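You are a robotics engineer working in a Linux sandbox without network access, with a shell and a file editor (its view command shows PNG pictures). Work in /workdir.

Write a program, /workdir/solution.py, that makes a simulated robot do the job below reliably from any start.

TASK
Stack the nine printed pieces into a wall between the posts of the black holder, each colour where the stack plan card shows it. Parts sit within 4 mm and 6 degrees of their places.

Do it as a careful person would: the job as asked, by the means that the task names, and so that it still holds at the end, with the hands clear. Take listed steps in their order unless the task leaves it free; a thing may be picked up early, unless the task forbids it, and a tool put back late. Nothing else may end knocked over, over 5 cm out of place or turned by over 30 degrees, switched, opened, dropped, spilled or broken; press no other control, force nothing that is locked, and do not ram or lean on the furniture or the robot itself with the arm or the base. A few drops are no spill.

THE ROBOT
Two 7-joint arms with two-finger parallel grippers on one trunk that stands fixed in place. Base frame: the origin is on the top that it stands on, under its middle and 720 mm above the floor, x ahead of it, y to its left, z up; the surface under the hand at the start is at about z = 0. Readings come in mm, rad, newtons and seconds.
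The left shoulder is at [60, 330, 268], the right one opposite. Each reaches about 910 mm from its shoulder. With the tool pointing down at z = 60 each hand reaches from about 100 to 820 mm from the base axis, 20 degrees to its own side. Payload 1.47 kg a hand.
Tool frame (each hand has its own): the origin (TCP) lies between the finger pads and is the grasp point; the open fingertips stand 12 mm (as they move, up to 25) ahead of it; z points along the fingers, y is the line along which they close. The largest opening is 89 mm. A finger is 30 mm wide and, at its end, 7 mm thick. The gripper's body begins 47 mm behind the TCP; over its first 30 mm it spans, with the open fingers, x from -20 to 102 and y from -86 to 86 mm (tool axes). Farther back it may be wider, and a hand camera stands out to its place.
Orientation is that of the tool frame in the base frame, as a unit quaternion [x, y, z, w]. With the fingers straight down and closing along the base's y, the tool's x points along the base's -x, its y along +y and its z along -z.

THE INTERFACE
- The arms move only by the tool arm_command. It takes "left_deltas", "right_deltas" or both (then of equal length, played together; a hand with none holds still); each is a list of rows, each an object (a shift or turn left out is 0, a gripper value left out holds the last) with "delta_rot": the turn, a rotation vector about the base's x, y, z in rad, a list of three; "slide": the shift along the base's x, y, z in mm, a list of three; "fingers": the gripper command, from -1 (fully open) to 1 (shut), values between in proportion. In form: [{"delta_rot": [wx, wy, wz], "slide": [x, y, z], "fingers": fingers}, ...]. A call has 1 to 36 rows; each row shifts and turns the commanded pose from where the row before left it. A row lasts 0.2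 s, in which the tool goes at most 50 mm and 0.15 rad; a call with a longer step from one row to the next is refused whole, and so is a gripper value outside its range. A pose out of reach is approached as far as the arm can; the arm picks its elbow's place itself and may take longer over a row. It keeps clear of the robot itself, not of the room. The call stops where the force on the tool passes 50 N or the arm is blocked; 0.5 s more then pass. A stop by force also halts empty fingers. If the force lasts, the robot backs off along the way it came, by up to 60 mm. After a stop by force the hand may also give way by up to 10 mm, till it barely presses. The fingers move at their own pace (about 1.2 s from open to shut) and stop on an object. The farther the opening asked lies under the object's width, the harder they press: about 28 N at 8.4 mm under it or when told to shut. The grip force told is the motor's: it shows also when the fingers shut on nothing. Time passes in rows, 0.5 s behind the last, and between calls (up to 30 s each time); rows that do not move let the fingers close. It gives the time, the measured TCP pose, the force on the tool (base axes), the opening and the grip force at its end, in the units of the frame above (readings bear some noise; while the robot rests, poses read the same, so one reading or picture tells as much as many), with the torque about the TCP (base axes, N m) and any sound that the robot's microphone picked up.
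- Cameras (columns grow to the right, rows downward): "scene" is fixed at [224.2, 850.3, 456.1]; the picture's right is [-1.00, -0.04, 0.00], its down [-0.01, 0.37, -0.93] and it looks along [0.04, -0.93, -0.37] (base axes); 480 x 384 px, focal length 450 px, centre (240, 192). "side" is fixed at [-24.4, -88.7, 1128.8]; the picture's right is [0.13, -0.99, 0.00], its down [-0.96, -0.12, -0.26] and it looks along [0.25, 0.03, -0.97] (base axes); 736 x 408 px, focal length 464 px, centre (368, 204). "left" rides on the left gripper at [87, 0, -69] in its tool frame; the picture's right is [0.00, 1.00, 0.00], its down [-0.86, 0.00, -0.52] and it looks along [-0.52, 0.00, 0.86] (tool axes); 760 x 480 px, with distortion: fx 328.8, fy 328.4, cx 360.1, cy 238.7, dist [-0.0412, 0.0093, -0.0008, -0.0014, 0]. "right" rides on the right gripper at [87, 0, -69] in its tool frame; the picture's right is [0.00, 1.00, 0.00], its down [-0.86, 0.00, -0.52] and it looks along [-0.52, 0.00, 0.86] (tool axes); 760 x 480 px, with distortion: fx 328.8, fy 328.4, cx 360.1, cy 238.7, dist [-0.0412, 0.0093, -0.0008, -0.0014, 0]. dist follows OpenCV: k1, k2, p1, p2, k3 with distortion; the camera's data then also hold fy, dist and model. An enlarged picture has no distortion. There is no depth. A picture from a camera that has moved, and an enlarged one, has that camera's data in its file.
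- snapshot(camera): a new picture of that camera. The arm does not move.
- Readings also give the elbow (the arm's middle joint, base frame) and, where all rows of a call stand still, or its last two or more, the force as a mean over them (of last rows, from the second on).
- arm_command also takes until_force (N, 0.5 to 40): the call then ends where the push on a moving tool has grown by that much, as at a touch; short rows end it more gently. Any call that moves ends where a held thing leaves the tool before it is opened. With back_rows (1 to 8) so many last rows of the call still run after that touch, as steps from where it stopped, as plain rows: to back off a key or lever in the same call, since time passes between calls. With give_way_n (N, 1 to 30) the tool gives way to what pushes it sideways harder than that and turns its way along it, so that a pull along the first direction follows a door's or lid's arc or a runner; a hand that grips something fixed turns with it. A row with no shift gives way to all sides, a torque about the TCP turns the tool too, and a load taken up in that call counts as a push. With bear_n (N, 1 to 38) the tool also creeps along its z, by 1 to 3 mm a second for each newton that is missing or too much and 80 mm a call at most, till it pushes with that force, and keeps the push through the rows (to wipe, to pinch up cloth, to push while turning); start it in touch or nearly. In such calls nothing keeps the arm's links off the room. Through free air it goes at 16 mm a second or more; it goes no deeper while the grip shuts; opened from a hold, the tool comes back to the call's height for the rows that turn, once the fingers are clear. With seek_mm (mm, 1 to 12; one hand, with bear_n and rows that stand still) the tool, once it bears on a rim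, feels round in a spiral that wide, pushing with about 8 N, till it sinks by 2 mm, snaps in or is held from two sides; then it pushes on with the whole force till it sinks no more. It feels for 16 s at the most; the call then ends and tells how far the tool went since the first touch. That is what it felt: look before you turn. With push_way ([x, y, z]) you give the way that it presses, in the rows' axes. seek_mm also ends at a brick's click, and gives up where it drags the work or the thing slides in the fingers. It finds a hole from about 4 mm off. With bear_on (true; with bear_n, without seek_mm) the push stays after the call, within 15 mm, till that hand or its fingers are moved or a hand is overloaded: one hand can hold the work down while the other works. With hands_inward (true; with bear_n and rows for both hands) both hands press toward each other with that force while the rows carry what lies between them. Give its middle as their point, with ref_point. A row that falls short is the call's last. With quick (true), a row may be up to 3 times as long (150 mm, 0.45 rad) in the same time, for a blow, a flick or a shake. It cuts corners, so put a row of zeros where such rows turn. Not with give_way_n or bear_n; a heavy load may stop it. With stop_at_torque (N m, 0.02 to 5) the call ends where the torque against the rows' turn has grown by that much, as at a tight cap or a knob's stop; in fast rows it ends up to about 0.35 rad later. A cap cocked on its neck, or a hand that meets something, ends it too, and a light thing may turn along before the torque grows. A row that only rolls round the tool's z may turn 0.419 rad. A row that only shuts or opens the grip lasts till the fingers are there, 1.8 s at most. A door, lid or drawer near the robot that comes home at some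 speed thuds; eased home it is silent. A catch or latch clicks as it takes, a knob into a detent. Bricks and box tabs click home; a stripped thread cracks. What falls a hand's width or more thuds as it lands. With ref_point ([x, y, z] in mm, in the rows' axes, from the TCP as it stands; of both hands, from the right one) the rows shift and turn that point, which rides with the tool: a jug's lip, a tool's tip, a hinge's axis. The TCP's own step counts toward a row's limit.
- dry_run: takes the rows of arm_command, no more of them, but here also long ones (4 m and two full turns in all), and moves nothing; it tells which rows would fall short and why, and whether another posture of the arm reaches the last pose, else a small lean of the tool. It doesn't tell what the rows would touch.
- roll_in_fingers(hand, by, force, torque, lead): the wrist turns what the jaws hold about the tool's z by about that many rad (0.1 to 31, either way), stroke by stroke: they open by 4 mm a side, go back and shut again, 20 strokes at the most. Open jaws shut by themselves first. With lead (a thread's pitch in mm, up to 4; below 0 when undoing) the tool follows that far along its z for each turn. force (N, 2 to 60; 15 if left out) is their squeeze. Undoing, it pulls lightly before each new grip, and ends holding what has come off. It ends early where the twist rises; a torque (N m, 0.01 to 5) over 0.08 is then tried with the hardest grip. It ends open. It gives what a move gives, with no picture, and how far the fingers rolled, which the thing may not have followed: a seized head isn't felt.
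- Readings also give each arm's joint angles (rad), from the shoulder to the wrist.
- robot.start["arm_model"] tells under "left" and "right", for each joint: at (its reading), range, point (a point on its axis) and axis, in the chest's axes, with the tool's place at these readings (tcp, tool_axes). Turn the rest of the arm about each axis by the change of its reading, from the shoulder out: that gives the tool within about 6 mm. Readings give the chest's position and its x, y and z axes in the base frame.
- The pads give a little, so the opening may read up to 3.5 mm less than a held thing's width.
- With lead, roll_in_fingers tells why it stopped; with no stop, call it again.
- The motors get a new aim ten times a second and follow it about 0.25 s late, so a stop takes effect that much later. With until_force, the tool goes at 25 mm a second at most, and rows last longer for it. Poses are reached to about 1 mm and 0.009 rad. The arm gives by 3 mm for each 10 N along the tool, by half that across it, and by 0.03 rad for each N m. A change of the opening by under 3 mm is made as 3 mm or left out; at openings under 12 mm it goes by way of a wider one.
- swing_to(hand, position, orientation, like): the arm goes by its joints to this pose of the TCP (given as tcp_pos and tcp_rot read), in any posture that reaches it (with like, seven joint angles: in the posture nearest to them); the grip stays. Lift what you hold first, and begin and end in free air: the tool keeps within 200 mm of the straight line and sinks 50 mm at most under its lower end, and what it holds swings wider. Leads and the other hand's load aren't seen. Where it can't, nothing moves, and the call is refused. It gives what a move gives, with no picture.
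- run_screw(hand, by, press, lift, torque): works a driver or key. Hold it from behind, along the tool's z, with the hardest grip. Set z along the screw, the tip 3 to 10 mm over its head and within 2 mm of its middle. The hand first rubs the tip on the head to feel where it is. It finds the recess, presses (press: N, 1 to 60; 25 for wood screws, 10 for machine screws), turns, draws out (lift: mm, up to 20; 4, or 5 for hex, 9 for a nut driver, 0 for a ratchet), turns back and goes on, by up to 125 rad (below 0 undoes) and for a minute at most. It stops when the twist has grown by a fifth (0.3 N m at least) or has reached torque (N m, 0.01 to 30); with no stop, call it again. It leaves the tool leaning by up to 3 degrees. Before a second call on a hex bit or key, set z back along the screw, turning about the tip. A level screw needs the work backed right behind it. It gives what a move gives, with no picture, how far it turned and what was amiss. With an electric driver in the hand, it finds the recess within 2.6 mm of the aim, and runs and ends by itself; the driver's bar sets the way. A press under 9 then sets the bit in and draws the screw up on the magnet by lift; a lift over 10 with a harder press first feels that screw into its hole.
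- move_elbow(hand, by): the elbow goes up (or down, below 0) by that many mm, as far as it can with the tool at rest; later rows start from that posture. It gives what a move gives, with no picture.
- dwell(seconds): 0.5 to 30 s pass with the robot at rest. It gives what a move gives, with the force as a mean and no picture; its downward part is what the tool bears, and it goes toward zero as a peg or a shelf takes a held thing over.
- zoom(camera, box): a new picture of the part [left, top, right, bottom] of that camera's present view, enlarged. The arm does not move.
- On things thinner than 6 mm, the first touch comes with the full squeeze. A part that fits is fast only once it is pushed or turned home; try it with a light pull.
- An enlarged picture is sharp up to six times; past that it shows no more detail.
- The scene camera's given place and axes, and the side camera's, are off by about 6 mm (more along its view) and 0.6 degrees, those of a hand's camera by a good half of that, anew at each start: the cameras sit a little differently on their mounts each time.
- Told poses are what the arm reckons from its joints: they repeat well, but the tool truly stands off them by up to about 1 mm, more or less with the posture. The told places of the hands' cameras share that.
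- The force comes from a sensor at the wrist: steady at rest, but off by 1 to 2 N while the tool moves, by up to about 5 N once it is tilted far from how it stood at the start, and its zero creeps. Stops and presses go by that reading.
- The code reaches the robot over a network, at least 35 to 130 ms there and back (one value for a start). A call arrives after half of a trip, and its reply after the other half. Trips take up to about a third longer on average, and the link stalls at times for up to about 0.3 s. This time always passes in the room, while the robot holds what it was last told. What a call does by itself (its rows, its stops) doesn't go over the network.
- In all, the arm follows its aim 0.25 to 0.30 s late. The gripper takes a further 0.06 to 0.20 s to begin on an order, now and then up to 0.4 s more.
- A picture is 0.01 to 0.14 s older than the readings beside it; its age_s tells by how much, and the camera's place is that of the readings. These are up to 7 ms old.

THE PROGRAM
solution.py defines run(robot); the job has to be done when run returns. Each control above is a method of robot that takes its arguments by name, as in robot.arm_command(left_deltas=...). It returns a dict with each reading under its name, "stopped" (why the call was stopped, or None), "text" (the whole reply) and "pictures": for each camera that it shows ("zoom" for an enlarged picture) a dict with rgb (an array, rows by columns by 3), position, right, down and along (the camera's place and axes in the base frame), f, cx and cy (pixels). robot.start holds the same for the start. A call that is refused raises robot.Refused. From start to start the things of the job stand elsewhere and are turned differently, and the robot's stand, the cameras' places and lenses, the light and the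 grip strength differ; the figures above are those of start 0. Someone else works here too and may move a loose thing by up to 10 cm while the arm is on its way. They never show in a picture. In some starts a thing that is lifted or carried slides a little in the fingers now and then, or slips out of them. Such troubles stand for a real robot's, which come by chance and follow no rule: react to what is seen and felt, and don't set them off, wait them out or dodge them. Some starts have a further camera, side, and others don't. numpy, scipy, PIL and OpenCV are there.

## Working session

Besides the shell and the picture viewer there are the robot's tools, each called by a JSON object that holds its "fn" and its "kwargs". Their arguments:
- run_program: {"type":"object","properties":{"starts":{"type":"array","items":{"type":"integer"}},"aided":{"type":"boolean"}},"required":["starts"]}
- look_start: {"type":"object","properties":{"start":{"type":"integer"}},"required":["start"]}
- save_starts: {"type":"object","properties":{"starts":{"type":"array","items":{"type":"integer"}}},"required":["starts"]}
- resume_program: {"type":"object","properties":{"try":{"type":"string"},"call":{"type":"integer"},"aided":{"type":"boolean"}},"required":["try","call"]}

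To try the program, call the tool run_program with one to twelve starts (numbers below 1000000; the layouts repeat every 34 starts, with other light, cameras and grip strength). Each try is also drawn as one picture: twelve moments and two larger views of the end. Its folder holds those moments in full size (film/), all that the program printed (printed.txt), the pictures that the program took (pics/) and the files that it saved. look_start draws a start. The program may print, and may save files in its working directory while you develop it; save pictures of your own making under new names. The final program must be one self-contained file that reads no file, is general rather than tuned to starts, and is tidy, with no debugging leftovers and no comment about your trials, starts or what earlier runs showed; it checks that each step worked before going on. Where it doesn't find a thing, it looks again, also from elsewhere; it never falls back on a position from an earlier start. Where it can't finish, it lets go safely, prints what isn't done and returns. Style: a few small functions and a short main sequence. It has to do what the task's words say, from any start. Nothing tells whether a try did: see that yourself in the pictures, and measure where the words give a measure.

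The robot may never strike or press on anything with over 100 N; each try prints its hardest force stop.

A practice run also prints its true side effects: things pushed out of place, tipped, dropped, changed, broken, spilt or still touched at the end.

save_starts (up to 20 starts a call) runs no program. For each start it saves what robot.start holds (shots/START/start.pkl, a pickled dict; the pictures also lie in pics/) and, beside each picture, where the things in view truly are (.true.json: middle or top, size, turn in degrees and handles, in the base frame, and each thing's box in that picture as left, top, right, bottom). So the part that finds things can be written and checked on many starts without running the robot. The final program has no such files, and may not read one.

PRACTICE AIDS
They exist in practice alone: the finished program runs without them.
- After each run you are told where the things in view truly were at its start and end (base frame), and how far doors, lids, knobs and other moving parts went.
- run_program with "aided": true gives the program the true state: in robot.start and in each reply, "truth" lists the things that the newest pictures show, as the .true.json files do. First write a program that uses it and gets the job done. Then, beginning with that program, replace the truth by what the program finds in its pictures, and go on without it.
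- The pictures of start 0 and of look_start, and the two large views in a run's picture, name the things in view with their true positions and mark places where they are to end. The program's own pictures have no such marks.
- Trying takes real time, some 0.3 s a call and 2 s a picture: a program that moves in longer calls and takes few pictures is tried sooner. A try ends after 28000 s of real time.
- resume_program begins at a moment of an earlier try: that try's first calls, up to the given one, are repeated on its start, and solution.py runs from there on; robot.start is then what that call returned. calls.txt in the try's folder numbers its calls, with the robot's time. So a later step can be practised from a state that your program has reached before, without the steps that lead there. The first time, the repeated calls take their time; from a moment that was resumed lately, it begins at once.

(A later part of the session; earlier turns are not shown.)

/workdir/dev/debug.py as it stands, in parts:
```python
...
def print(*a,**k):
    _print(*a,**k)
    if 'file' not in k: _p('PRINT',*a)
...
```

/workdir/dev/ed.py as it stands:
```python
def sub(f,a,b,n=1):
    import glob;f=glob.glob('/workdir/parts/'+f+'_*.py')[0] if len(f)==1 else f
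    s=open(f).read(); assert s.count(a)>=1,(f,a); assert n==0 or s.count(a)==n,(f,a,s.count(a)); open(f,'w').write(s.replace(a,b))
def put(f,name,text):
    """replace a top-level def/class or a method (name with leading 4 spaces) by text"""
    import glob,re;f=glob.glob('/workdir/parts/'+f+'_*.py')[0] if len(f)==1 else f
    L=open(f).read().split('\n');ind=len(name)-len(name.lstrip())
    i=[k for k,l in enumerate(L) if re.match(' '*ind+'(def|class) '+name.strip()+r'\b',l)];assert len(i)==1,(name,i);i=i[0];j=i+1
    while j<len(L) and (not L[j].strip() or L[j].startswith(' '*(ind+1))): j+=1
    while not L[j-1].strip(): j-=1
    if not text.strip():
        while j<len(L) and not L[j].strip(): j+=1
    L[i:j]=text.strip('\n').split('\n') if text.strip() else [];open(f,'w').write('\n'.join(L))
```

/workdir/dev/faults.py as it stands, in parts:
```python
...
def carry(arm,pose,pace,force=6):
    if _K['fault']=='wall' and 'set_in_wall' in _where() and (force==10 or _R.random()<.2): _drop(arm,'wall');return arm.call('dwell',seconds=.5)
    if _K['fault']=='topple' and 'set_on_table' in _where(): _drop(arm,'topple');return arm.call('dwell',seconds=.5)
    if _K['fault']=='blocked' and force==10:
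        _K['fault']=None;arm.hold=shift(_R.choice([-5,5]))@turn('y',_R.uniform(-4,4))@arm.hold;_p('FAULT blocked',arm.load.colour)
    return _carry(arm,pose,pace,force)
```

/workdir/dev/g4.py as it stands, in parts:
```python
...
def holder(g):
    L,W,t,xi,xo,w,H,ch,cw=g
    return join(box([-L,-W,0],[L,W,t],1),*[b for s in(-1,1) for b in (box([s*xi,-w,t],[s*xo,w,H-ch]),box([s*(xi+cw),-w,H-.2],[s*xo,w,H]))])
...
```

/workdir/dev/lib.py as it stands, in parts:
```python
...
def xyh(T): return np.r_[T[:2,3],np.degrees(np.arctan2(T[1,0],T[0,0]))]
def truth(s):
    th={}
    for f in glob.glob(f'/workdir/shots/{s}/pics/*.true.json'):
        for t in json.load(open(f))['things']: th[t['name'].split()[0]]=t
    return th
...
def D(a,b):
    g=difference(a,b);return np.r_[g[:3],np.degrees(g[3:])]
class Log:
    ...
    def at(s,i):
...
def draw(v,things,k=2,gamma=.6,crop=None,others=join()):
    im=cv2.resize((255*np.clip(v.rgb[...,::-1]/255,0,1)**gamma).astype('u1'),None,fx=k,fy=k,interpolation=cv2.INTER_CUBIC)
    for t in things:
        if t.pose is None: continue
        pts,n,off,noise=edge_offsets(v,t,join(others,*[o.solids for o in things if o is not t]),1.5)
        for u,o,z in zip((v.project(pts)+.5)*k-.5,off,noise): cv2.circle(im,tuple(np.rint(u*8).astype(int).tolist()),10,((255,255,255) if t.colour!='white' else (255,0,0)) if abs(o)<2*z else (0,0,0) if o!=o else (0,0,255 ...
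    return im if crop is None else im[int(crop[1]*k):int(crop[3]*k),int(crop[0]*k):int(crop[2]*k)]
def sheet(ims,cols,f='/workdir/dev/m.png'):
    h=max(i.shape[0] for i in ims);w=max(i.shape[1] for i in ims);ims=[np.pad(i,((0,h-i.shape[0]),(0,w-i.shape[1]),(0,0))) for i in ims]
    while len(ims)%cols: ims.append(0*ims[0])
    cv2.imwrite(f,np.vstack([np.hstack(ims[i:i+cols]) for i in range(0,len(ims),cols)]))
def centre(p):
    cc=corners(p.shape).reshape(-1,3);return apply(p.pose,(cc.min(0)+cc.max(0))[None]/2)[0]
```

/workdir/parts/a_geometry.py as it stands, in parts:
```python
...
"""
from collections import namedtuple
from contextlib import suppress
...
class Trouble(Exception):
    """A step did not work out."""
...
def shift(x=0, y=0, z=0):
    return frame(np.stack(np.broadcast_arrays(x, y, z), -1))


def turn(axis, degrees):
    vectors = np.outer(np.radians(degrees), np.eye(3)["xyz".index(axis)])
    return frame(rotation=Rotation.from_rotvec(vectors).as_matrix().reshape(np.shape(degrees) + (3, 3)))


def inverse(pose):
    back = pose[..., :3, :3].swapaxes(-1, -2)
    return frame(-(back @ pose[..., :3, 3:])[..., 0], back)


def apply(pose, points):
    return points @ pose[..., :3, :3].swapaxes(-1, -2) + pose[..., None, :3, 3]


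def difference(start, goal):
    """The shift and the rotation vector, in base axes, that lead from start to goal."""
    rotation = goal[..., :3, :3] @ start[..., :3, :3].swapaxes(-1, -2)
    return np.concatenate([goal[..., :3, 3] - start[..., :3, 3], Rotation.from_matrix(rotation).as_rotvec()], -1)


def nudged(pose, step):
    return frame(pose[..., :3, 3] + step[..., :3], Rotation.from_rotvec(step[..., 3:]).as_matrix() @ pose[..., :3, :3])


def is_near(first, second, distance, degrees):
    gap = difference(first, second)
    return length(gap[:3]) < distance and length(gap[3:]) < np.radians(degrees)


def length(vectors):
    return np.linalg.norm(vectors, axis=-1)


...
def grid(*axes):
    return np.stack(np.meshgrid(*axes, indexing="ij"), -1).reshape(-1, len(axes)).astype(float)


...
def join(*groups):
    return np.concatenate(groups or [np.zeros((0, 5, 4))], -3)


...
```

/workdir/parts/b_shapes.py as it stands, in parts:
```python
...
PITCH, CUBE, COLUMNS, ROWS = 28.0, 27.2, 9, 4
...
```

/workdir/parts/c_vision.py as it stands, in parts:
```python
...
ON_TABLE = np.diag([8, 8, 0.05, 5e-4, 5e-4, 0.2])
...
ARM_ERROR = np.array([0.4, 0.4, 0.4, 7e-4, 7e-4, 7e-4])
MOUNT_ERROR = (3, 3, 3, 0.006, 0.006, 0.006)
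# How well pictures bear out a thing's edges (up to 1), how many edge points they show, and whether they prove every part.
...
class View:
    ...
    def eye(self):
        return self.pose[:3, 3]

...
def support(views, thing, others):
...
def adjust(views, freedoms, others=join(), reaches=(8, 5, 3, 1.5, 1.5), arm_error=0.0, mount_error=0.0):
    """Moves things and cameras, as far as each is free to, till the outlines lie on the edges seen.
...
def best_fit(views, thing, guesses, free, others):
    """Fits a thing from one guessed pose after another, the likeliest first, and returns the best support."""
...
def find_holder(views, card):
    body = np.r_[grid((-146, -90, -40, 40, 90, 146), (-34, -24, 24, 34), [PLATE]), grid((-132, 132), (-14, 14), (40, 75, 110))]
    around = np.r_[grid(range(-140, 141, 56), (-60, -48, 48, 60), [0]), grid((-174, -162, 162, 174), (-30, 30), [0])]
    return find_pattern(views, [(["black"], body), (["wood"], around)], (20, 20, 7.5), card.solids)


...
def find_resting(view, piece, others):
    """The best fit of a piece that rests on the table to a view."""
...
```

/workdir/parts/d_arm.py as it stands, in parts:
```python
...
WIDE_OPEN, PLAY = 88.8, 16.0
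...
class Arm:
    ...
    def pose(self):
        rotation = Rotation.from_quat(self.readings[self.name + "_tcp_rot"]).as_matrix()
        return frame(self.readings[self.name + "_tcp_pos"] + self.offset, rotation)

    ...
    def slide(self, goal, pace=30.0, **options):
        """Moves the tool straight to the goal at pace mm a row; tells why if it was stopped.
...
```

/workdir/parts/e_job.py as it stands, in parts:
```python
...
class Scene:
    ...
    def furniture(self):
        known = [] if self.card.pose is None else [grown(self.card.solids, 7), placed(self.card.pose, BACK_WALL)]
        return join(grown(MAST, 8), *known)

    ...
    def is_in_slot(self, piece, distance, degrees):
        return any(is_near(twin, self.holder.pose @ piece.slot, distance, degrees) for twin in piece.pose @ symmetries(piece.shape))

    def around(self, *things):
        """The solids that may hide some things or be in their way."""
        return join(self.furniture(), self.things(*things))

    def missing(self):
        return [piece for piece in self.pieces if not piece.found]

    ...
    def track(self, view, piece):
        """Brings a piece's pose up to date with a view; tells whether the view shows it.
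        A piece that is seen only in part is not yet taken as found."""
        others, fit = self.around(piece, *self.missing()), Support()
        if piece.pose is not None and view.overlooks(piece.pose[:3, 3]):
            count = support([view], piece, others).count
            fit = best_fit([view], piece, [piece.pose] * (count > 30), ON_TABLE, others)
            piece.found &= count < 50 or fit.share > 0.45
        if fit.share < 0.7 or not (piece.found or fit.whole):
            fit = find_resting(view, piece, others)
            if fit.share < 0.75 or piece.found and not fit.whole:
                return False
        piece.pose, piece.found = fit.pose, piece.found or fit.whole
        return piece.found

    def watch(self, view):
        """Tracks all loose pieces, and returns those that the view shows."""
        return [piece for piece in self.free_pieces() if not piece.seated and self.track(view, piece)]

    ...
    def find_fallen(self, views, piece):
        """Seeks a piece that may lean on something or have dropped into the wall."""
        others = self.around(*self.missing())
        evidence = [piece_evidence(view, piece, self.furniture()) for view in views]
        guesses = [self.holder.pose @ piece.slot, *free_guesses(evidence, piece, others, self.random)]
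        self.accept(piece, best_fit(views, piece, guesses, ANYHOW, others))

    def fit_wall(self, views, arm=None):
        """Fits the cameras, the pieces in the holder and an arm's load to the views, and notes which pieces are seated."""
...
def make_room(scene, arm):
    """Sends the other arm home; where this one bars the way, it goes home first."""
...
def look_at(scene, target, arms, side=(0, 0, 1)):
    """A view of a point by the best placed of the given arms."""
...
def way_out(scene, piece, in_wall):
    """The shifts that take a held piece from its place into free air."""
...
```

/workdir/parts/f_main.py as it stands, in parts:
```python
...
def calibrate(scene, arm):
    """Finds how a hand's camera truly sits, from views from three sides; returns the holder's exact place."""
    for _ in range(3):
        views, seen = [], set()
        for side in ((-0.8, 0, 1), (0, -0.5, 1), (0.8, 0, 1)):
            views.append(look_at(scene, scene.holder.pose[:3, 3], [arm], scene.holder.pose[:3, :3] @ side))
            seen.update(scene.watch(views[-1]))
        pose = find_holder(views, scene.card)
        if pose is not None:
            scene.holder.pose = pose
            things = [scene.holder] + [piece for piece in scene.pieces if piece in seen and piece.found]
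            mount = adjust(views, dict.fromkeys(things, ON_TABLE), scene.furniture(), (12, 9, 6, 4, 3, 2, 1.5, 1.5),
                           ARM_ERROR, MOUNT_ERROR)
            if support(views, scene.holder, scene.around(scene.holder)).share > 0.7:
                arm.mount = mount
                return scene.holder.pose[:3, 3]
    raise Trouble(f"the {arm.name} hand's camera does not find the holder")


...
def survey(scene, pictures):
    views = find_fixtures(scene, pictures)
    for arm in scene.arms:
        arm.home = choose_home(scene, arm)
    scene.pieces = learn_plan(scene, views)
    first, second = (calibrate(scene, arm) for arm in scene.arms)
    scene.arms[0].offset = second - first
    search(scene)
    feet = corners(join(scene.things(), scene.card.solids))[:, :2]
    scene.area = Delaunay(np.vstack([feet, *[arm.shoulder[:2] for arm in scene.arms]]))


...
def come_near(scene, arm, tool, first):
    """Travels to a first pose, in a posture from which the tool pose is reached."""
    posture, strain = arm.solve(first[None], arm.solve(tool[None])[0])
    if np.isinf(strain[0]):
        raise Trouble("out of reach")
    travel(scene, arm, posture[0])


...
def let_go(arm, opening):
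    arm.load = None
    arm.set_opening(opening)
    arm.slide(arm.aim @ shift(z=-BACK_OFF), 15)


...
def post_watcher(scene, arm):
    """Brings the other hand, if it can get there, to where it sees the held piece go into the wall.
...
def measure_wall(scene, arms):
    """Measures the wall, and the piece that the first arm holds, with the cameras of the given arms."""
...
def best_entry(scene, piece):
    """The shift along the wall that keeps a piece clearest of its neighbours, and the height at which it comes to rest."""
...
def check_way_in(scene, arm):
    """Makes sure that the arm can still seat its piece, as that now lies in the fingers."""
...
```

View /workdir/dev/m.png

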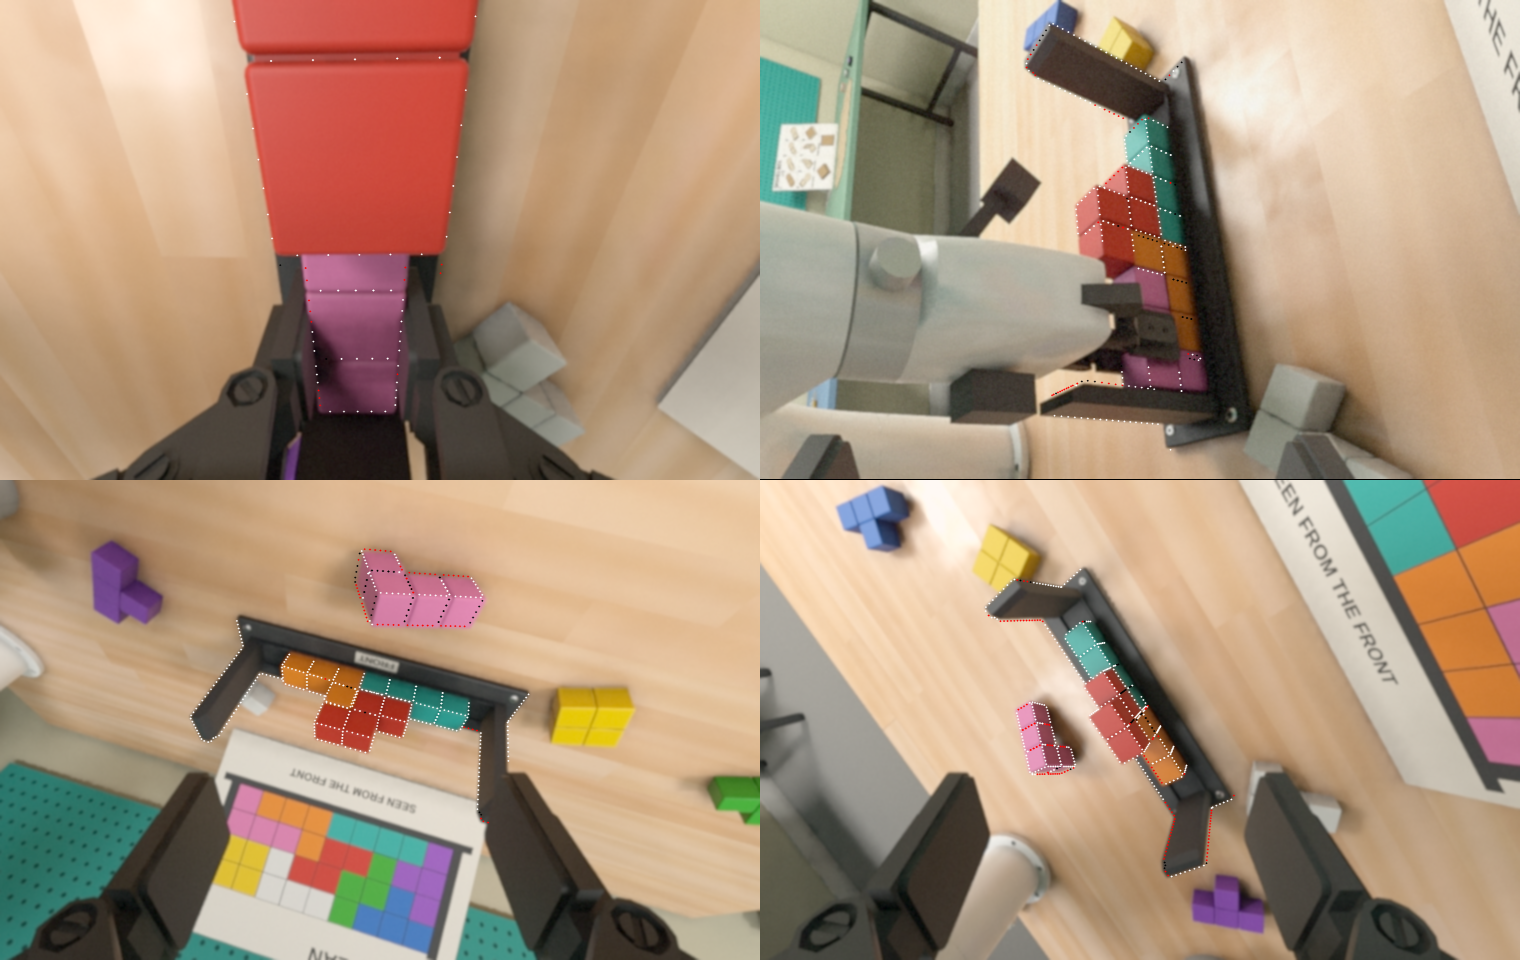

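```bash
cd /workdir/dev && grep -h MOUNT ../runs/014_*/trace.txt | sed -E 's/ +/ /g; s/\[ /[/g'; python - <<'E'
from lib import *
g=Log(14,37);ims=[]
for name in('left','right'):
    I=[i for i,e in enumerate(g.L) if e['arm']==name and 'calibrate' in e['where']];print(I);I=I[-3:];V=[g.at(i) for i in I];g.at(I[-1]+1);sc=g.sc
    sc.holder.pose=find_holder(V,sc.card);print(xyh(sc.holder.pose))
    th=[sc.holder]+[p for p in sc.pieces if p.found and support(V,p,join()).count>30]
    m=adjust(V,dict.fromkeys(th,ON_TABLE),sc.furniture(),(12,9,6,4,3,2,1.5,1.5),ARM_ERROR,MOUNT_ERROR)
    print(name,xyh(sc.holder.pose),D(np.eye(4),m)*(1,1,1,10,10,10),[(t.colour,'%.2f/%d'%support(V,t,sc.around(t))[:2]) for t in th])
    for v in V: print('  ',v.eye,v.pose[:3,2]*10,v.pose[:3,0]*10,D(v.told@m,v.pose)*(1,1,1,10,10,10));ims.append(cv2.resize(draw(v,th),None,fx=.35,fy=.35,interpolation=cv2.INTER_AREA))
sheet(ims,3)
E
```

```text
MOUNT left [-1.49 -1.24 -2.9 -0.11 -0.08 0.01] holder [376.77 190.73 -0.01 0.01 -0.01 -135.12]
MOUNT right [-2.48 3.24 4.26 0.27 -0.03 -0.16] holder [376.92 189.75 -0.02 -0. 0.01 -135.27]
MOUNT left [-1.19 -2.3 1.66 0.36 0.19 -0.17] holder [330.91 -50.98 -0.02 0. -0.01 -90.05]
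MOUNT right [1.37 -1.46 8.36 0.11 -0.29 -0.16] holder [331.57 -50.41 -0.02 0. -0.02 -89.89]
MOUNT left [0.52 -6.33 2.39 0.08 -0.23 0.4 ] holder [333.8 -50.13 -0. 0.02 -0.01 -90.09]
MOUNT right [0.96 -2.61 -0.91 -0.09 -0.32 0.02] holder [332.62 -50.08 -0.01 0.01 -0.01 -89.96]
MOUNT left [2.12 -2.37 -1.21 0.17 -0.27 -0.11] holder [331.02 -49.51 -0.01 0.01 -0. -90.05]
MOUNT right [0.94 -1.01 14.99 -0.07 0.12 -0.28] holder [331.85 -49.98 -0. 0.01 -0.01 -89.96]
MOUNT left [-0.08 -0.15 5.23 -0.16 0.23 0.01] holder [330.95 -50.48 -0. 0.02 -0.01 -90.06]
MOUNT right [2.48 -2.51 9.71 0.16 -0.19 0.27] holder [331.98 -50.33 0. 0.01 -0.01 -89.98]
MOUNT left [-0.63 -0.16 -3.57 -0.17 -0.36 0.03] holder [376.94 190.73 -0. 0.01 -0.02 -134.91]
MOUNT right [-0.76 1.94 -2.17 0.26 -0.04 -0.3 ] holder [376.6 189.61 -0.02 0. 0. -135.12]
MOUNT left [1.04 1.92 -2.13 0.09 0.04 0.12] holder [330.63 298.83 -0.02 0.01 -0. -90.01]
MOUNT right [-3.41 -1.74 -1.74 -0.34 -0.2 0.04] holder [332.45 300.45 -0. 0.01 -0.01 -89.99]
MOUNT left [-0.59 -2.1 3.2 0.04 0.04 0.4 ] holder [374.37 188.41 -0.01 0. -0.01 -135.1 ]
MOUNT right [0.73 -1.22 4.29 0.2 -0.18 0.04] holder [376.47 189.42 -0.02 0. 0.01 -135.15]
MOUNT left [-1.25 1.37 -4.63 -0.08 0.38 0.18] holder [281.61 -48.58 -0. -0. 0.01 -89.96]
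MOUNT right [1.37 -3.23 -0.78 0.05 0.28 -0.2 ] holder [281.75 -50.23 -0.01 -0.01 0. -89.99]
MOUNT left [1.05 -1.34 -7.68 0.02 0.03 -0.24] holder [231.96 -49.34 -0.03 0.01 -0.01 -90.15]
MOUNT right [-1.36 0.27 4.66 0.15 -0.18 0.02] holder [232.08 -49.84 -0. 0.02 -0.02 -89.96]
MOUNT left [1.32 2.9 0.74 0.01 0. -0.09] holder [281.11 -49.33 -0.02 0.01 -0. -89.84]
MOUNT right [-0.84 -0.43 -3.37 -0.18 -0.29 -0.23] holder [282.46 -50.06 -0.02 0.01 -0.02 -90.03]
MOUNT left [2.53 4.09 5.83 0.39 -0.5 0.12] holder [376.22 188.48 -0.01 0.01 -0.03 -135.02]
MOUNT right [-1.37 3.49 2.02 -0.01 -0.07 -0.82] holder [376.39 190.08 -0. -0.02 0.02 -134.12]
[2, 3, 4]
[ 376.4  186.4 -134.6]
left [ 376.2  188.5 -135. ] [ 2.5  4.1  5.8  3.9 -5.   1.2] [('black', '0.86/521'), ('teal', '0.96/410'), ('orange', '0.96/282'), ('red', '0.88/294'), ('white', '0.87/313'), ('yellow', '0.89/259')]
   [514.9 325.7 257.2] [-4.4 -4.2 -7.9] [ 8.9 -1.6 -4.2] [ 0.2 -0.2 -0.3  0.4  0.5  0.2]
   [282.6 266.3 307.8] [ 2.7 -2.3 -9.4] [9.6 1.2 2.5] [-0.2  0.1  0.1  0.4  0.  -0. ]
   [246.8  45.  285.4] [ 3.6  4.3 -8.3] [-5.6 -6.1 -5.6] [ 0.   0.1  0.1  0.2  0.6 -0. ]
[5, 6, 7]
[ 378.8  192.4 -135. ]
right [ 376.   189.5 -134.6] [-1.5  3.4  1.8 -1.9 -0.7 -3. ] [('black', '0.93/418'), ('teal', '0.92/397'), ('orange', '0.69/254'), ('red', '0.91/296'), ('yellow', '0.60/244')]
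   [456.4 320.8 297.2] [-2.5 -4.  -8.8] [ 8.  -6.   0.4] [-0.1  0.1  0.1  0.1  0.2  0.1]
   [297.  316.3 291.4] [ 2.4 -4.  -8.8] [9.7 1.2 2. ] [ 0.  -0.2  0.1 -0.1 -0.1 -0. ]
   [196.9  62.4 238.3] [ 5.6  3.9 -7.3] [-7.3  6.6 -2.1] [-0.   0.  -0.2 -0.1  0.2 -0.1]
```

View /workdir/dev/m.png

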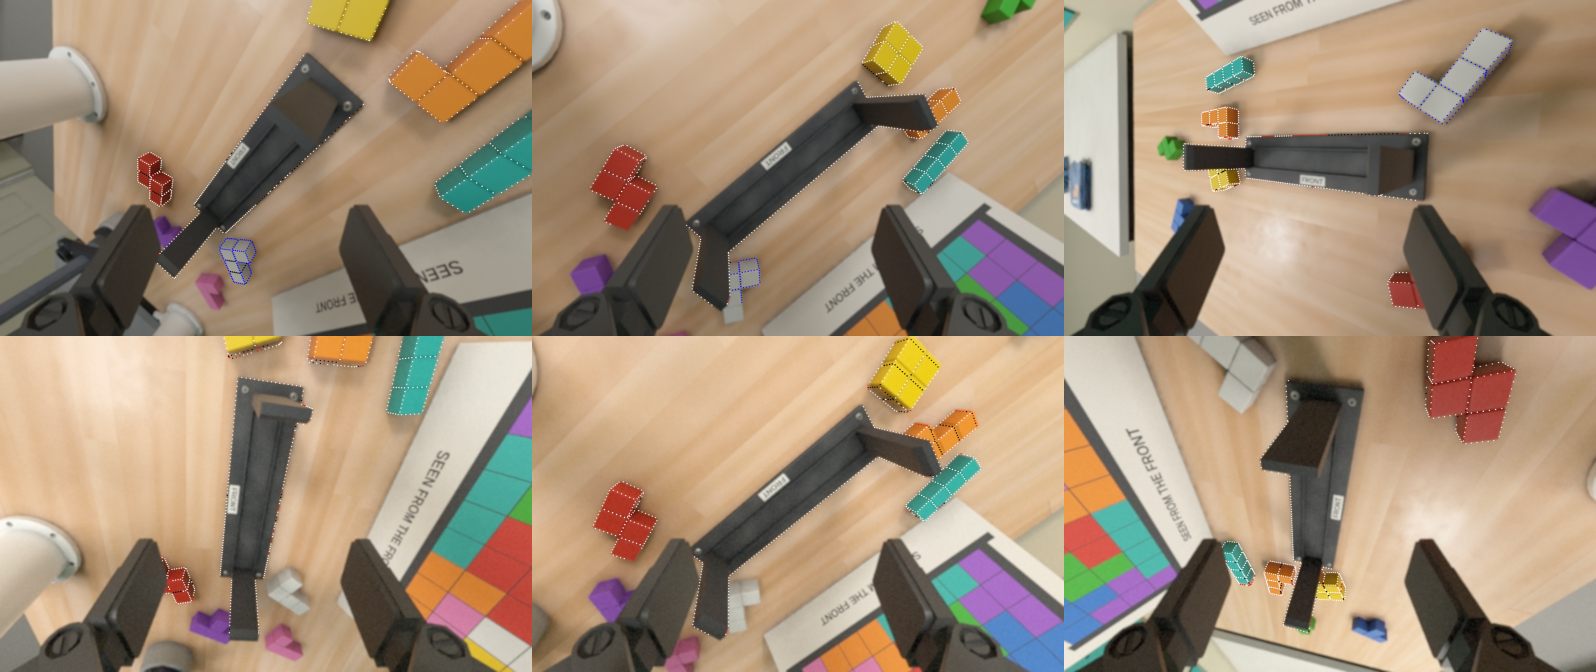

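```bash
cd /workdir/dev && cat > r4.py <<'E'
from lib import *
np.set_printoptions(precision=2)
ME=(3,3,6,.006,.006,.006)
for d in sorted(glob.glob(f'/workdir/runs/0{sys.argv[1]}_start*')):
    st=d.split('start')[-1];g=Log(sys.argv[1],st)
    for name in('left','right'):
        I=[i for i,e in enumerate(g.L) if e['arm']==name and 'calibrate' in e['where']][-3:];V=[g.at(i) for i in I];g.at(I[0]);sc=g.sc;out=''
        seen={p for v in V for p in sc.watch(v)}
        sc.holder.pose=find_holder(V,sc.card);M=np.eye(4)
        th=[sc.holder]+[p for p in sc.pieces if p.found and p in seen]
        for k in range(3):
            for v in V: v.pose=v.told@M
            M=M@adjust(V,dict.fromkeys(th,ON_TABLE),sc.around(*th),(12,9,6,4,3,2,1.5,1.5)[2*k:],ARM_ERROR,ME)
            S=[support(V,t,sc.around(t)).share for t in th]
            out+=' | %.2f h%.2f min%.2f n%d'%((xyh(sc.holder.pose)[2]+22.5)%45-22.5,S[0],min(S),len(S))
            th=[t for t,s in zip(th,S) if s>.8 or t is sc.holder]
        print(st,name[0],out,flush=True)
E
(timeout 570 python r4.py 13 > /tmp/a.txt 2>&1 &  timeout 570 python r4.py 14 > /tmp/b.txt 2>&1; wait); cat /tmp/a.txt /tmp/b.txt; grep -A75 "PLAN green.*wall" ../runs/014_start33/trace.txt | grep -E "PLAN|MEASURE|HOLD|SLIP|entry|slide|zoom" | head -24 | sed -E 's/ +/ /g; s/\[ /[/g' | cut -c1-150; grep INSPECT ../runs/014_start33/trace.txt
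```

```text
1032 l  | 0.09 h0.89 min0.89 n5 | 0.07 h0.89 min0.89 n5 | 0.07 h0.89 min0.89 n5
1032 r  | -0.05 h0.86 min0.86 n7 | -0.07 h0.86 min0.86 n7 | -0.07 h0.86 min0.86 n7
1033 l  | -0.17 h0.92 min0.90 n8 | -0.17 h0.92 min0.90 n8 | -0.17 h0.92 min0.91 n8
1033 r  | -0.15 h0.96 min0.89 n8 | -0.22 h0.96 min0.89 n8 | -0.23 h0.96 min0.89 n8
1035 l  | 0.00 h0.94 min0.94 n6 | 0.00 h0.93 min0.93 n6 | 0.00 h0.93 min0.93 n6
1035 r  | 0.02 h0.94 min0.92 n6 | 0.02 h0.94 min0.92 n6 | 0.02 h0.94 min0.92 n6
1036 l  | -0.11 h0.89 min0.89 n6 | -0.14 h0.88 min0.88 n6 | -0.14 h0.88 min0.88 n6
1036 r  | 0.03 h0.95 min0.93 n6 | 0.04 h0.95 min0.93 n6 | 0.04 h0.95 min0.93 n6
1037 l  | -0.04 h0.96 min0.84 n7 | 0.00 h0.96 min0.84 n7 | 0.00 h0.96 min0.84 n7
1037 r  | 0.06 h0.97 min0.83 n9 | 0.05 h0.97 min0.83 n9 | 0.05 h0.98 min0.83 n9
1038 l  | 0.11 h0.97 min0.88 n7 | 0.10 h0.97 min0.89 n7 | 0.10 h0.97 min0.88 n7
1038 r  | 0.03 h0.97 min0.87 n6 | 0.02 h0.97 min0.87 n6 | 0.03 h0.97 min0.87 n6
1039 l  | 0.05 h0.97 min0.90 n6 | 0.10 h0.97 min0.90 n6 | 0.11 h0.97 min0.90 n6
1039 r  | -0.09 h0.97 min0.91 n8 | -0.09 h0.97 min0.91 n8 | -0.08 h0.97 min0.90 n8
1040 l  | -0.01 h0.96 min0.90 n7 | 0.04 h0.96 min0.89 n7 | 0.05 h0.96 min0.90 n7
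1040 r  | -0.27 h0.95 min0.85 n9 | -0.33 h0.95 min0.84 n9 | -0.35 h0.96 min0.84 n9
1041 l  | 0.18 h0.89 min0.88 n6 | 0.17 h0.89 min0.89 n6 | 0.17 h0.89 min0.88 n6
1041 r  | 0.13 h0.97 min0.88 n7 | 0.13 h0.96 min0.87 n7 | 0.13 h0.96 min0.87 n7
1042 l  | 0.03 h0.97 min0.80 n6 | 0.01 h0.97 min0.91 n5 | 0.01 h0.97 min0.91 n5
1042 r  | 0.11 h0.97 min0.87 n7 | 0.13 h0.97 min0.86 n7 | 0.13 h0.97 min0.87 n7
1043 l  | -0.09 h0.96 min0.85 n5 | -0.11 h0.96 min0.85 n5 | -0.10 h0.96 min0.85 n5
1043 r  | -0.02 h0.97 min0.84 n7 | -0.01 h0.97 min0.84 n7 | -0.01 h0.97 min0.84 n7
1044 l  | 0.07 h0.89 min0.89 n8 | 0.05 h0.88 min0.88 n8 | 0.05 h0.88 min0.88 n8
1044 r  | 0.07 h0.96 min0.88 n8 | 0.05 h0.96 min0.88 n8 | 0.05 h0.96 min0.88 n8
13 l  | -0.12 h0.87 min0.87 n5 | -0.10 h0.86 min0.86 n5 | -0.09 h0.86 min0.86 n5
13 r  | -0.27 h0.92 min0.88 n7 | -0.21 h0.93 min0.88 n7 | -0.18 h0.93 min0.87 n7
25 l  | -0.05 h0.87 min0.87 n6 | -0.04 h0.87 min0.87 n6 | -0.04 h0.87 min0.87 n6
25 r  | 0.11 h0.94 min0.89 n7 | 0.11 h0.94 min0.89 n7 | 0.11 h0.94 min0.90 n7
26 l  | -0.10 h0.95 min0.94 n6 | -0.09 h0.95 min0.94 n6 | -0.06 h0.95 min0.94 n6
26 r  | 0.04 h0.97 min0.92 n6 | 0.04 h0.97 min0.92 n6 | 0.04 h0.97 min0.93 n6
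27 l  | -0.05 h0.93 min0.87 n7 | -0.05 h0.93 min0.87 n7 | -0.05 h0.93 min0.87 n7
27 r  | 0.04 h0.94 min-0.08 n4 | 0.07 h0.94 min0.91 n3 | 0.07 h0.95 min0.91 n3
28 l  | -0.06 h0.88 min0.82 n8 | -0.06 h0.89 min0.82 n8 | -0.05 h0.88 min0.82 n8
28 r  | 0.02 h0.89 min0.89 n5 | 0.01 h0.89 min0.89 n5 | 0.01 h0.89 min0.89 n5
29 l  | 0.09 h0.86 min0.86 n6 | 0.08 h0.86 min0.86 n6 | 0.10 h0.86 min0.86 n6
29 r  | -0.12 h0.84 min0.84 n7 | -0.08 h0.85 min0.85 n7 | -0.07 h0.84 min0.84 n7
30 l  | -0.02 h0.90 min0.90 n5 | -0.03 h0.90 min0.90 n5 | -0.02 h0.90 min0.90 n5
30 r  | 0.01 h0.95 min0.91 n6 | 0.01 h0.95 min0.91 n6 | 0.01 h0.95 min0.91 n6
31 l  | -0.10 h0.88 min0.85 n8 | -0.15 h0.88 min0.85 n8 | -0.14 h0.88 min0.85 n8
31 r  | -0.15 h0.96 min0.87 n7 | -0.20 h0.96 min0.87 n7 | -0.23 h0.95 min0.87 n7
32 l  | 0.04 h0.97 min0.81 n7 | 0.05 h0.97 min0.81 n7 | 0.04 h0.97 min0.81 n7
32 r  | 0.01 h0.96 min0.92 n7 | 0.02 h0.96 min0.92 n7 | 0.01 h0.96 min0.92 n7
33 l  | -0.15 h0.97 min0.90 n9 | -0.14 h0.97 min0.90 n9 | -0.15 h0.97 min0.90 n9
33 r  | 0.04 h0.97 min0.88 n8 | 0.04 h0.97 min0.88 n8 | 0.04 h0.96 min0.88 n8
34 l  | 0.16 h0.95 min0.85 n7 | 0.16 h0.96 min0.85 n7 | 0.15 h0.95 min0.86 n7
34 r  | -0.03 h0.97 min0.91 n7 | -0.02 h0.97 min0.91 n7 | -0.03 h0.97 min0.91 n7
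37 l  | -0.03 h0.86 min0.86 n6 | -0.06 h0.86 min0.86 n6 | -0.04 h0.86 min0.86 n6
37 r  | 0.87 h0.89 min0.61 n5 | 0.16 h0.94 min0.91 n2 | -0.04 h0.95 min0.91 n2
PLAN green right cost 8.5 at [412.06 250.51 27.67] tilt 60 w 27 -> wall 30
 slide [8.63 3.46 -4.42] err [0.57 -0.16 0.42 -0.19 0.1 -0.01]
 slide [48.96 15.85 -30.42] err [-0.46 1.05 0.12 0.26 0.22 -0.15]
 slide [0.16 -0.75 49.28] err [-0.06 0.25 -0.58 0.07 -0.22 -0.16]
 #426 pic 105 zoom set_in_wall/measure_wall
 HOLD True [0.47 0.35 -0.69 -0.18 -0.13 0.3 ] 0.94 115
 MEASURE 2 slot off [7.22 -59.52 106.61 0.11 -0.04 -0.16] vs truth [-0.9 0.46 0.18]
 slide [-0.48 -0.79 -0.6 ] err [-0.32 -0.31 -0.6 -0.04 -0.11 -0.16]
 slide [60.32 0.35 -9.38] err [-0.02 0.05 0.28 0.06 -0.09 0.25]
 entry [-1.5 -0.6]
 slide [0.01 9.45 -0.28] err [-0.81 0.05 0.58 -0.01 -0.16 0.27]
 #432 pic 107 zoom set_in_wall/measure_wall
 HOLD True [-0.31 -0.32 -0.22 0. -0.25 -0.31] 0.98 128
 MEASURE 2 slot off [-1.15 -0.9 96.9 -0.03 -0.32 0.66] vs truth [-0.31 0.08 0.5 ]
 entry [-1.6 -0.6]
 slide [1.05 0.36 3.08] err [-0.15 -0.06 0.32 -0.24 -0.02 0.17]
 slide [0.19 0.06 -98.83] err [-0.19 -0.16 -0.07 -0.24 0.14 0.13]
 slide [0.19 -1.44 -0.93] err [0.51 -0.16 -0.37 0.25 0.19 -0.31]
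 slide [-0.51 0.16 -4.63] err [0.31 0.14 4.43 0.17 0.27 -0.33]
 #439 pic 109 zoom set_in_wall/measure_wall
 HOLD True [-1.1 1.82 -1.35 -0.03 0.01 0.07] 0.88 58
 MEASURE 2 slot off [-0.01 2.62 2.11 -0.19 0.3 -0.37] vs truth [-0.17 2.64 2.71]
 entry [-0.7 -0.6]
 slide [-2.76 0.74 2.92] err [-0.84 0.16 0.28 -0.04 -0.37 0.03]
      INSPECT teal [-0.05  0.01  0.32  0.19 -0.16  0.29]
      INSPECT orange [ 0.35  0.    0.42 -0.06 -0.56 -0.14]
      INSPECT red [-0.02 -0.17 -0.26  0.23  0.27  0.39]
      INSPECT pink [ 0.23  1.01  1.68  0.35  0.31 -0.38]
      INSPECT white [ 0.07  0.13 -0.53  0.23 -0.22 -0.19]
      INSPECT green [ 0.04 -1.65  0.77  0.13  0.51  0.19]
      INSPECT yellow [-0.11 -0.22 -0.59 -0.26 -0.62 -0.47]
      INSPECT purple [ 0.65  0.24  0.8   0.17 -0.19 -0.26]
      INSPECT blue [ 0.7   0.19 -0.15  0.45  0.48  0.07]
```

```bash
cd /workdir/dev && python - <<'E'
from ed import *
sub('c','MOUNT_ERROR = (3, 3, 3,','MOUNT_ERROR = (3, 3, 6,')
put('f','calibrate','''
def fit_mount(scene, views, pieces):
    """The correction of a camera's mount with which its views agree on the holder and the pieces."""
    mount = np.eye(4)
    for reach in (12, 6, 3):
        for view in views:
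            view.pose = view.told @ mount
        things = [scene.holder, *pieces]
        mount = mount @ adjust(views, dict.fromkeys(things, ON_TABLE), scene.around(*things),
                               np.geomspace(reach, 1.5, 8), ARM_ERROR, MOUNT_ERROR)
        pieces = [piece for piece in pieces if support(views, piece, scene.around(piece)).share > 0.8]
    return mount


def calibrate(scene, arm):
    """Finds how a hand's camera truly sits, from views from three sides; returns the holder's exact pose."""
    arm.mount = np.eye(4)
    for _ in range(3):
        views, seen = [], []
        for side in ((-0.8, 0, 1), (0, -0.5, 1), (0.8, 0, 1)):
            views.append(look_at(scene, scene.holder.pose[:3, 3], [arm], scene.holder.pose[:3, :3] @ side))
            seen += scene.watch(views[-1])
        pose = find_holder(views, scene.card)
        if pose is not None:
            scene.holder.pose = pose
            mount = fit_mount(scene, views, [piece for piece in scene.pieces if piece in seen and piece.found])
            if support(views, scene.holder, scene.around(scene.holder)).share > 0.7:
                arm.mount = mount
                return scene.holder.pose
    raise Trouble(f"the {arm.name} hand's camera does not find the holder")
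''')
sub('f','''    first, second = (calibrate(scene, arm) for arm in scene.arms)
    scene.arms[0].offset = second - first
''','''    for _ in range(3):
        first, second = (calibrate(scene, arm) for arm in scene.arms)
        if is_near(first, second, 4, 0.5):
            break
    scene.arms[0].offset = difference(first, second)[:3]
    scene.holder.pose = nudged(second, difference(second, first) * (0, 0, 0, 0.5, 0.5, 0.5))
''')
put('f','search','''
def places_to_search(scene):
    """Points round the table, each after those at which missing pieces were last glimpsed."""
    places = np.r_[grid((-260, 260), [0], [0]), grid((0, -380, 380), [-120], [0]), grid((-330, 0, 330), [110], [0]),
                   grid((-220, 220), [-260], [0])]
    looks = Counter()
    for place in apply(scene.holder.pose, places):
        for piece in scene.pieces:
            while not piece.found and piece.pose is not None and looks[piece] < 5:
                looks[piece] += 1
                yield piece.pose[:3, 3]
        if scene.missing():
            yield place


def search(scene):
    """Looks round until every piece is found."""
    views = []
    for place in places_to_search(scene):
        with suppress(Refusal):
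            views.append(look_at(scene, place, scene.arms, (*scene.random.uniform(-0.8, 0.8, 2), 1)))
            scene.watch(views[-1])
            for piece in scene.missing():
                if piece.pose is not None and len(views) > 1:
                    scene.find_fallen(views, piece)
    if scene.missing():
        raise Trouble("not found: " + ", ".join(piece.colour for piece in scene.missing()))
''')
put('f','set_in_wall','''
def lower_into_slot(scene, arm, arms, force, aside):
    """Lowers the held piece from above its slot till it touches; tells whether that is where it belongs."""
    piece, slot = arm.load, scene.holder.pose @ arm.load.slot
    offset, height = best_entry(scene, piece)
    carry(arm, slot @ shift(offset + aside, 0, piece.pose[2, 3] - slot[2, 3] - 2), 3)
    if not carry(arm, slot @ shift(offset + aside, 0, height + 2), 3, force):
        carry(arm, slot @ shift(z=height + 1), 1, 3)
        carry(arm, slot @ shift(z=height - 4), 1, 3)
    if not scene.is_in_slot(piece, 3, 3):
        measure_wall(scene, arms)
    return scene.is_in_slot(piece, 3, 3)


def set_in_wall(scene, arm):
    piece, slot = arm.load, scene.holder.pose @ arm.load.slot
    above, beside, before = (step @ slot for step in way_out(scene, piece, True))
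    come_near(scene, arm, slot @ inverse(arm.hold), before @ inverse(arm.hold))
    arms = post_watcher(scene, arm)
    measure_wall(scene, arms)
    check_way_in(scene, arm)
    if carry(arm, before, 5) or carry(arm, beside, 5) or carry(arm, above @ shift(best_entry(scene, piece)[0]), 3):
        raise Trouble(f"the {piece.colour} piece met something above the wall")
    for force, aside in ((3, 0), (4, 0), (5, 1), (5, -1), (8, 0)):
        measure_wall(scene, arms)
        check_way_in(scene, arm)
        if lower_into_slot(scene, arm, arms, force, aside):
            let_go(arm, CUBE + PLAY)
            piece.seated = True
            measure_wall(scene, arms)
            make_room(scene, arm)
            return
        arm.slide(shift(z=above[2, 3] - piece.pose[2, 3]) @ arm.aim, 5)
    raise Trouble(f"the {piece.colour} piece did not go into its place")
''')
sub('a','from collections import namedtuple','from collections import Counter, namedtuple')
E
cat > r5.py <<'E'
from lib import *
import lib
# touch-based offsets at the first in-slot measure; inspection accuracy with several priors
np.set_printoptions(precision=2)
H=[(232,-50,-90),(282,-50,-90),(332,-50,-90),(332,200,-90),(332,300,-90),(376.1,188.9,-135),(376.1,-188.9,-45)]
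def trueH(T):
    h=min(H,key=lambda h:length(xyh(T)-h));return shift(*h[:2])@turn('z',h[2])
T=[];E={}
for d in sorted(glob.glob(f'/workdir/runs/0{sys.argv[1]}_start*')):
    st=d.split('start')[-1];g=Log(sys.argv[1],st);done=set()
    if len(g.L)<100: continue
    for i,e in enumerate(g.L):
        c=e['piece']
        if 'measure' in e['where'] and e['loads'] and c not in done:
            o=D(g.P[c].slot,inverse(e['holder'])@e['pieces'][c][0])
            if o[2]<14: done.add(c);T.append(o);length(o[:3])>2.5 and print(st,i,c,o)
    if 'inspect' not in g.L[-1]['where']: continue
    for pr in((0.5, 0.1, 0.03, 0.001, 0.003, 0.003),(0.5, 0.5, 0.03, 0.001, 0.003, 0.01),(0.5, 0.5, 0.2, 0.003, 0.003, 0.01)):
        lib.IN_WALL=pr;V=[g.at(-2)];tr=g.truth;V.append(g.at(-1));tr.update(g.truth);sc=g.sc
        for _ in range(2): sc.fit_wall(V)
        for p in sc.pieces:
            if p.colour in tr:
                er=apply(inverse(sc.holder.pose),centre(p)[None])[0]-apply(inverse(trueH(sc.holder.pose)),np.array([tr[p.colour]['centre']]))[0];E.setdefault(pr,[]).append(er)
                if length(er)>2: print(st,p.colour,pr[1:3],er)
print('touch',np.mean(T,0),np.std(T,0))
for k,v in E.items(): print(k,np.mean(v,0),np.std(v,0),abs(np.array(v)).max(0))
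E
(timeout 570 python r5.py 13 > /tmp/a.txt 2>&1 &  timeout 570 python r5.py 14 > /tmp/b.txt 2>&1; wait); tail -4 /tmp/a.txt; cat /tmp/b.txt
```

```text
touch [-0.04  0.11 -0.07 -0.01  0.01 -0.03] [0.36 0.33 0.76 0.15 0.17 0.19]
(0.5, 0.1, 0.03, 0.001, 0.003, 0.003) [ 0.03 -0.04  0.03] [0.48 0.7  0.33] [1.05 2.33 0.98]
(0.5, 0.5, 0.03, 0.001, 0.003, 0.01) [0.02 0.13 0.04] [0.48 0.78 0.33] [1.09 2.86 0.98]
(0.5, 0.5, 0.2, 0.003, 0.003, 0.01) [ 0.02  0.12 -0.04] [0.49 0.76 0.34] [1.07 2.74 0.96]
30 pink (0.1, 0.03) [-0.04 -1.56 -2.34]
30 pink (0.5, 0.03) [-0.21 -0.23 -2.32]
30 pink (0.5, 0.2) [-0.16 -0.35 -2.19]
33 green (0.5, 0.03) [0.07 1.51 1.37]
37 teal (0.5, 0.03) [0.65 2.17 0.65]
37 green (0.5, 0.03) [0.57 1.82 1.02]
37 purple (0.5, 0.03) [0.52 2.25 0.9 ]
37 teal (0.5, 0.2) [0.63 1.99 0.95]
37 green (0.5, 0.2) [0.6  1.86 1.07]
37 purple (0.5, 0.2) [0.53 2.29 1.27]
touch [-0.06  0.07 -0.27 -0.01 -0.   -0.02] [0.36 0.27 0.75 0.17 0.15 0.18]
(0.5, 0.1, 0.03, 0.001, 0.003, 0.003) [ 0.15  0.25 -0.04] [0.39 0.44 0.55] [1.07 1.76 2.34]
(0.5, 0.5, 0.03, 0.001, 0.003, 0.01) [ 0.16  0.42 -0.04] [0.4  0.52 0.55] [1.08 2.25 2.32]
(0.5, 0.5, 0.2, 0.003, 0.003, 0.01) [ 0.15  0.4  -0.08] [0.41 0.52 0.49] [1.07 2.29 2.19]
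```

```bash
cd /workdir/dev && python - <<'E'
from ed import *
sub('e','''            if fit.share < 0.75 or piece.found and not fit.whole:
                return False
        piece.pose, piece.found = fit.pose, piece.found or fit.whole
        return piece.found
''','''            if fit.share < 0.75 or not fit.whole:
                piece.pose = fit.pose if fit.share > 0.25 and not piece.found else piece.pose
                return False
        piece.pose, piece.found = fit.pose, True
        return True
''')
sub('e','A piece that is seen only in part is not yet taken as found.','A glimpse of a missing piece tells only where to look for it.')
put('f','places_to_search','''
def places_to_search(scene):
    """Yields, while pieces are missing, the points where they were last glimpsed, else points round the table."""
    places = np.r_[grid((-260, 260), [0], [0]), grid((0, -380, 380), [-120], [0]), grid((-330, 0, 330), [110], [0]),
                   grid((-220, 220), [-260], [0])]
    done = np.zeros((0, 3))
    while scene.missing() and len(done) < 40:
        wanted = [(piece.pose[:3, 3], 4) for piece in scene.missing() if piece.pose is not None]
        wanted += [(place, looks) for looks in (1, 2) for place in apply(scene.holder.pose, places)]
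        due = [place for place, looks in wanted if (length(done - place) < 60).sum() < looks]
        if not due:
            return
        done = np.vstack([done, due[0]])
        yield due[0]
''')
from lib import *
g=Log(14,33);v=g.at(8);p=g.piece;o=g.sc.around(p)
print(support([v],p,o)[:3],best_fit([v],p,[p.pose],ON_TABLE,o)[:3],find_resting(v,p,o)[:3],g.truth['teal'])
t=replace(p);adjust([v],{t:ON_TABLE},o);print(support([v],t,o)[:3],D(p.pose,t.pose))
sheet([draw(v,[p],1),draw(v,[t],1)],2)
E
```

```text
(np.float64(0.781257348888842), 28, np.False_) (0, 0, False) (0, 0, False) {'name': 'teal straight piece', 'centre': [372.0, 119.0, 14.0], 'size': [111.0, 27.0, 27.0], 'yaw': -85.0, 'tilt': 0, 'foot_top_z': [0.0, 27.0]}
(np.float64(0.9981797611361388), 26, np.False_) [ 0.  -2.9  0.  -0.  -0.  -0.1]
```

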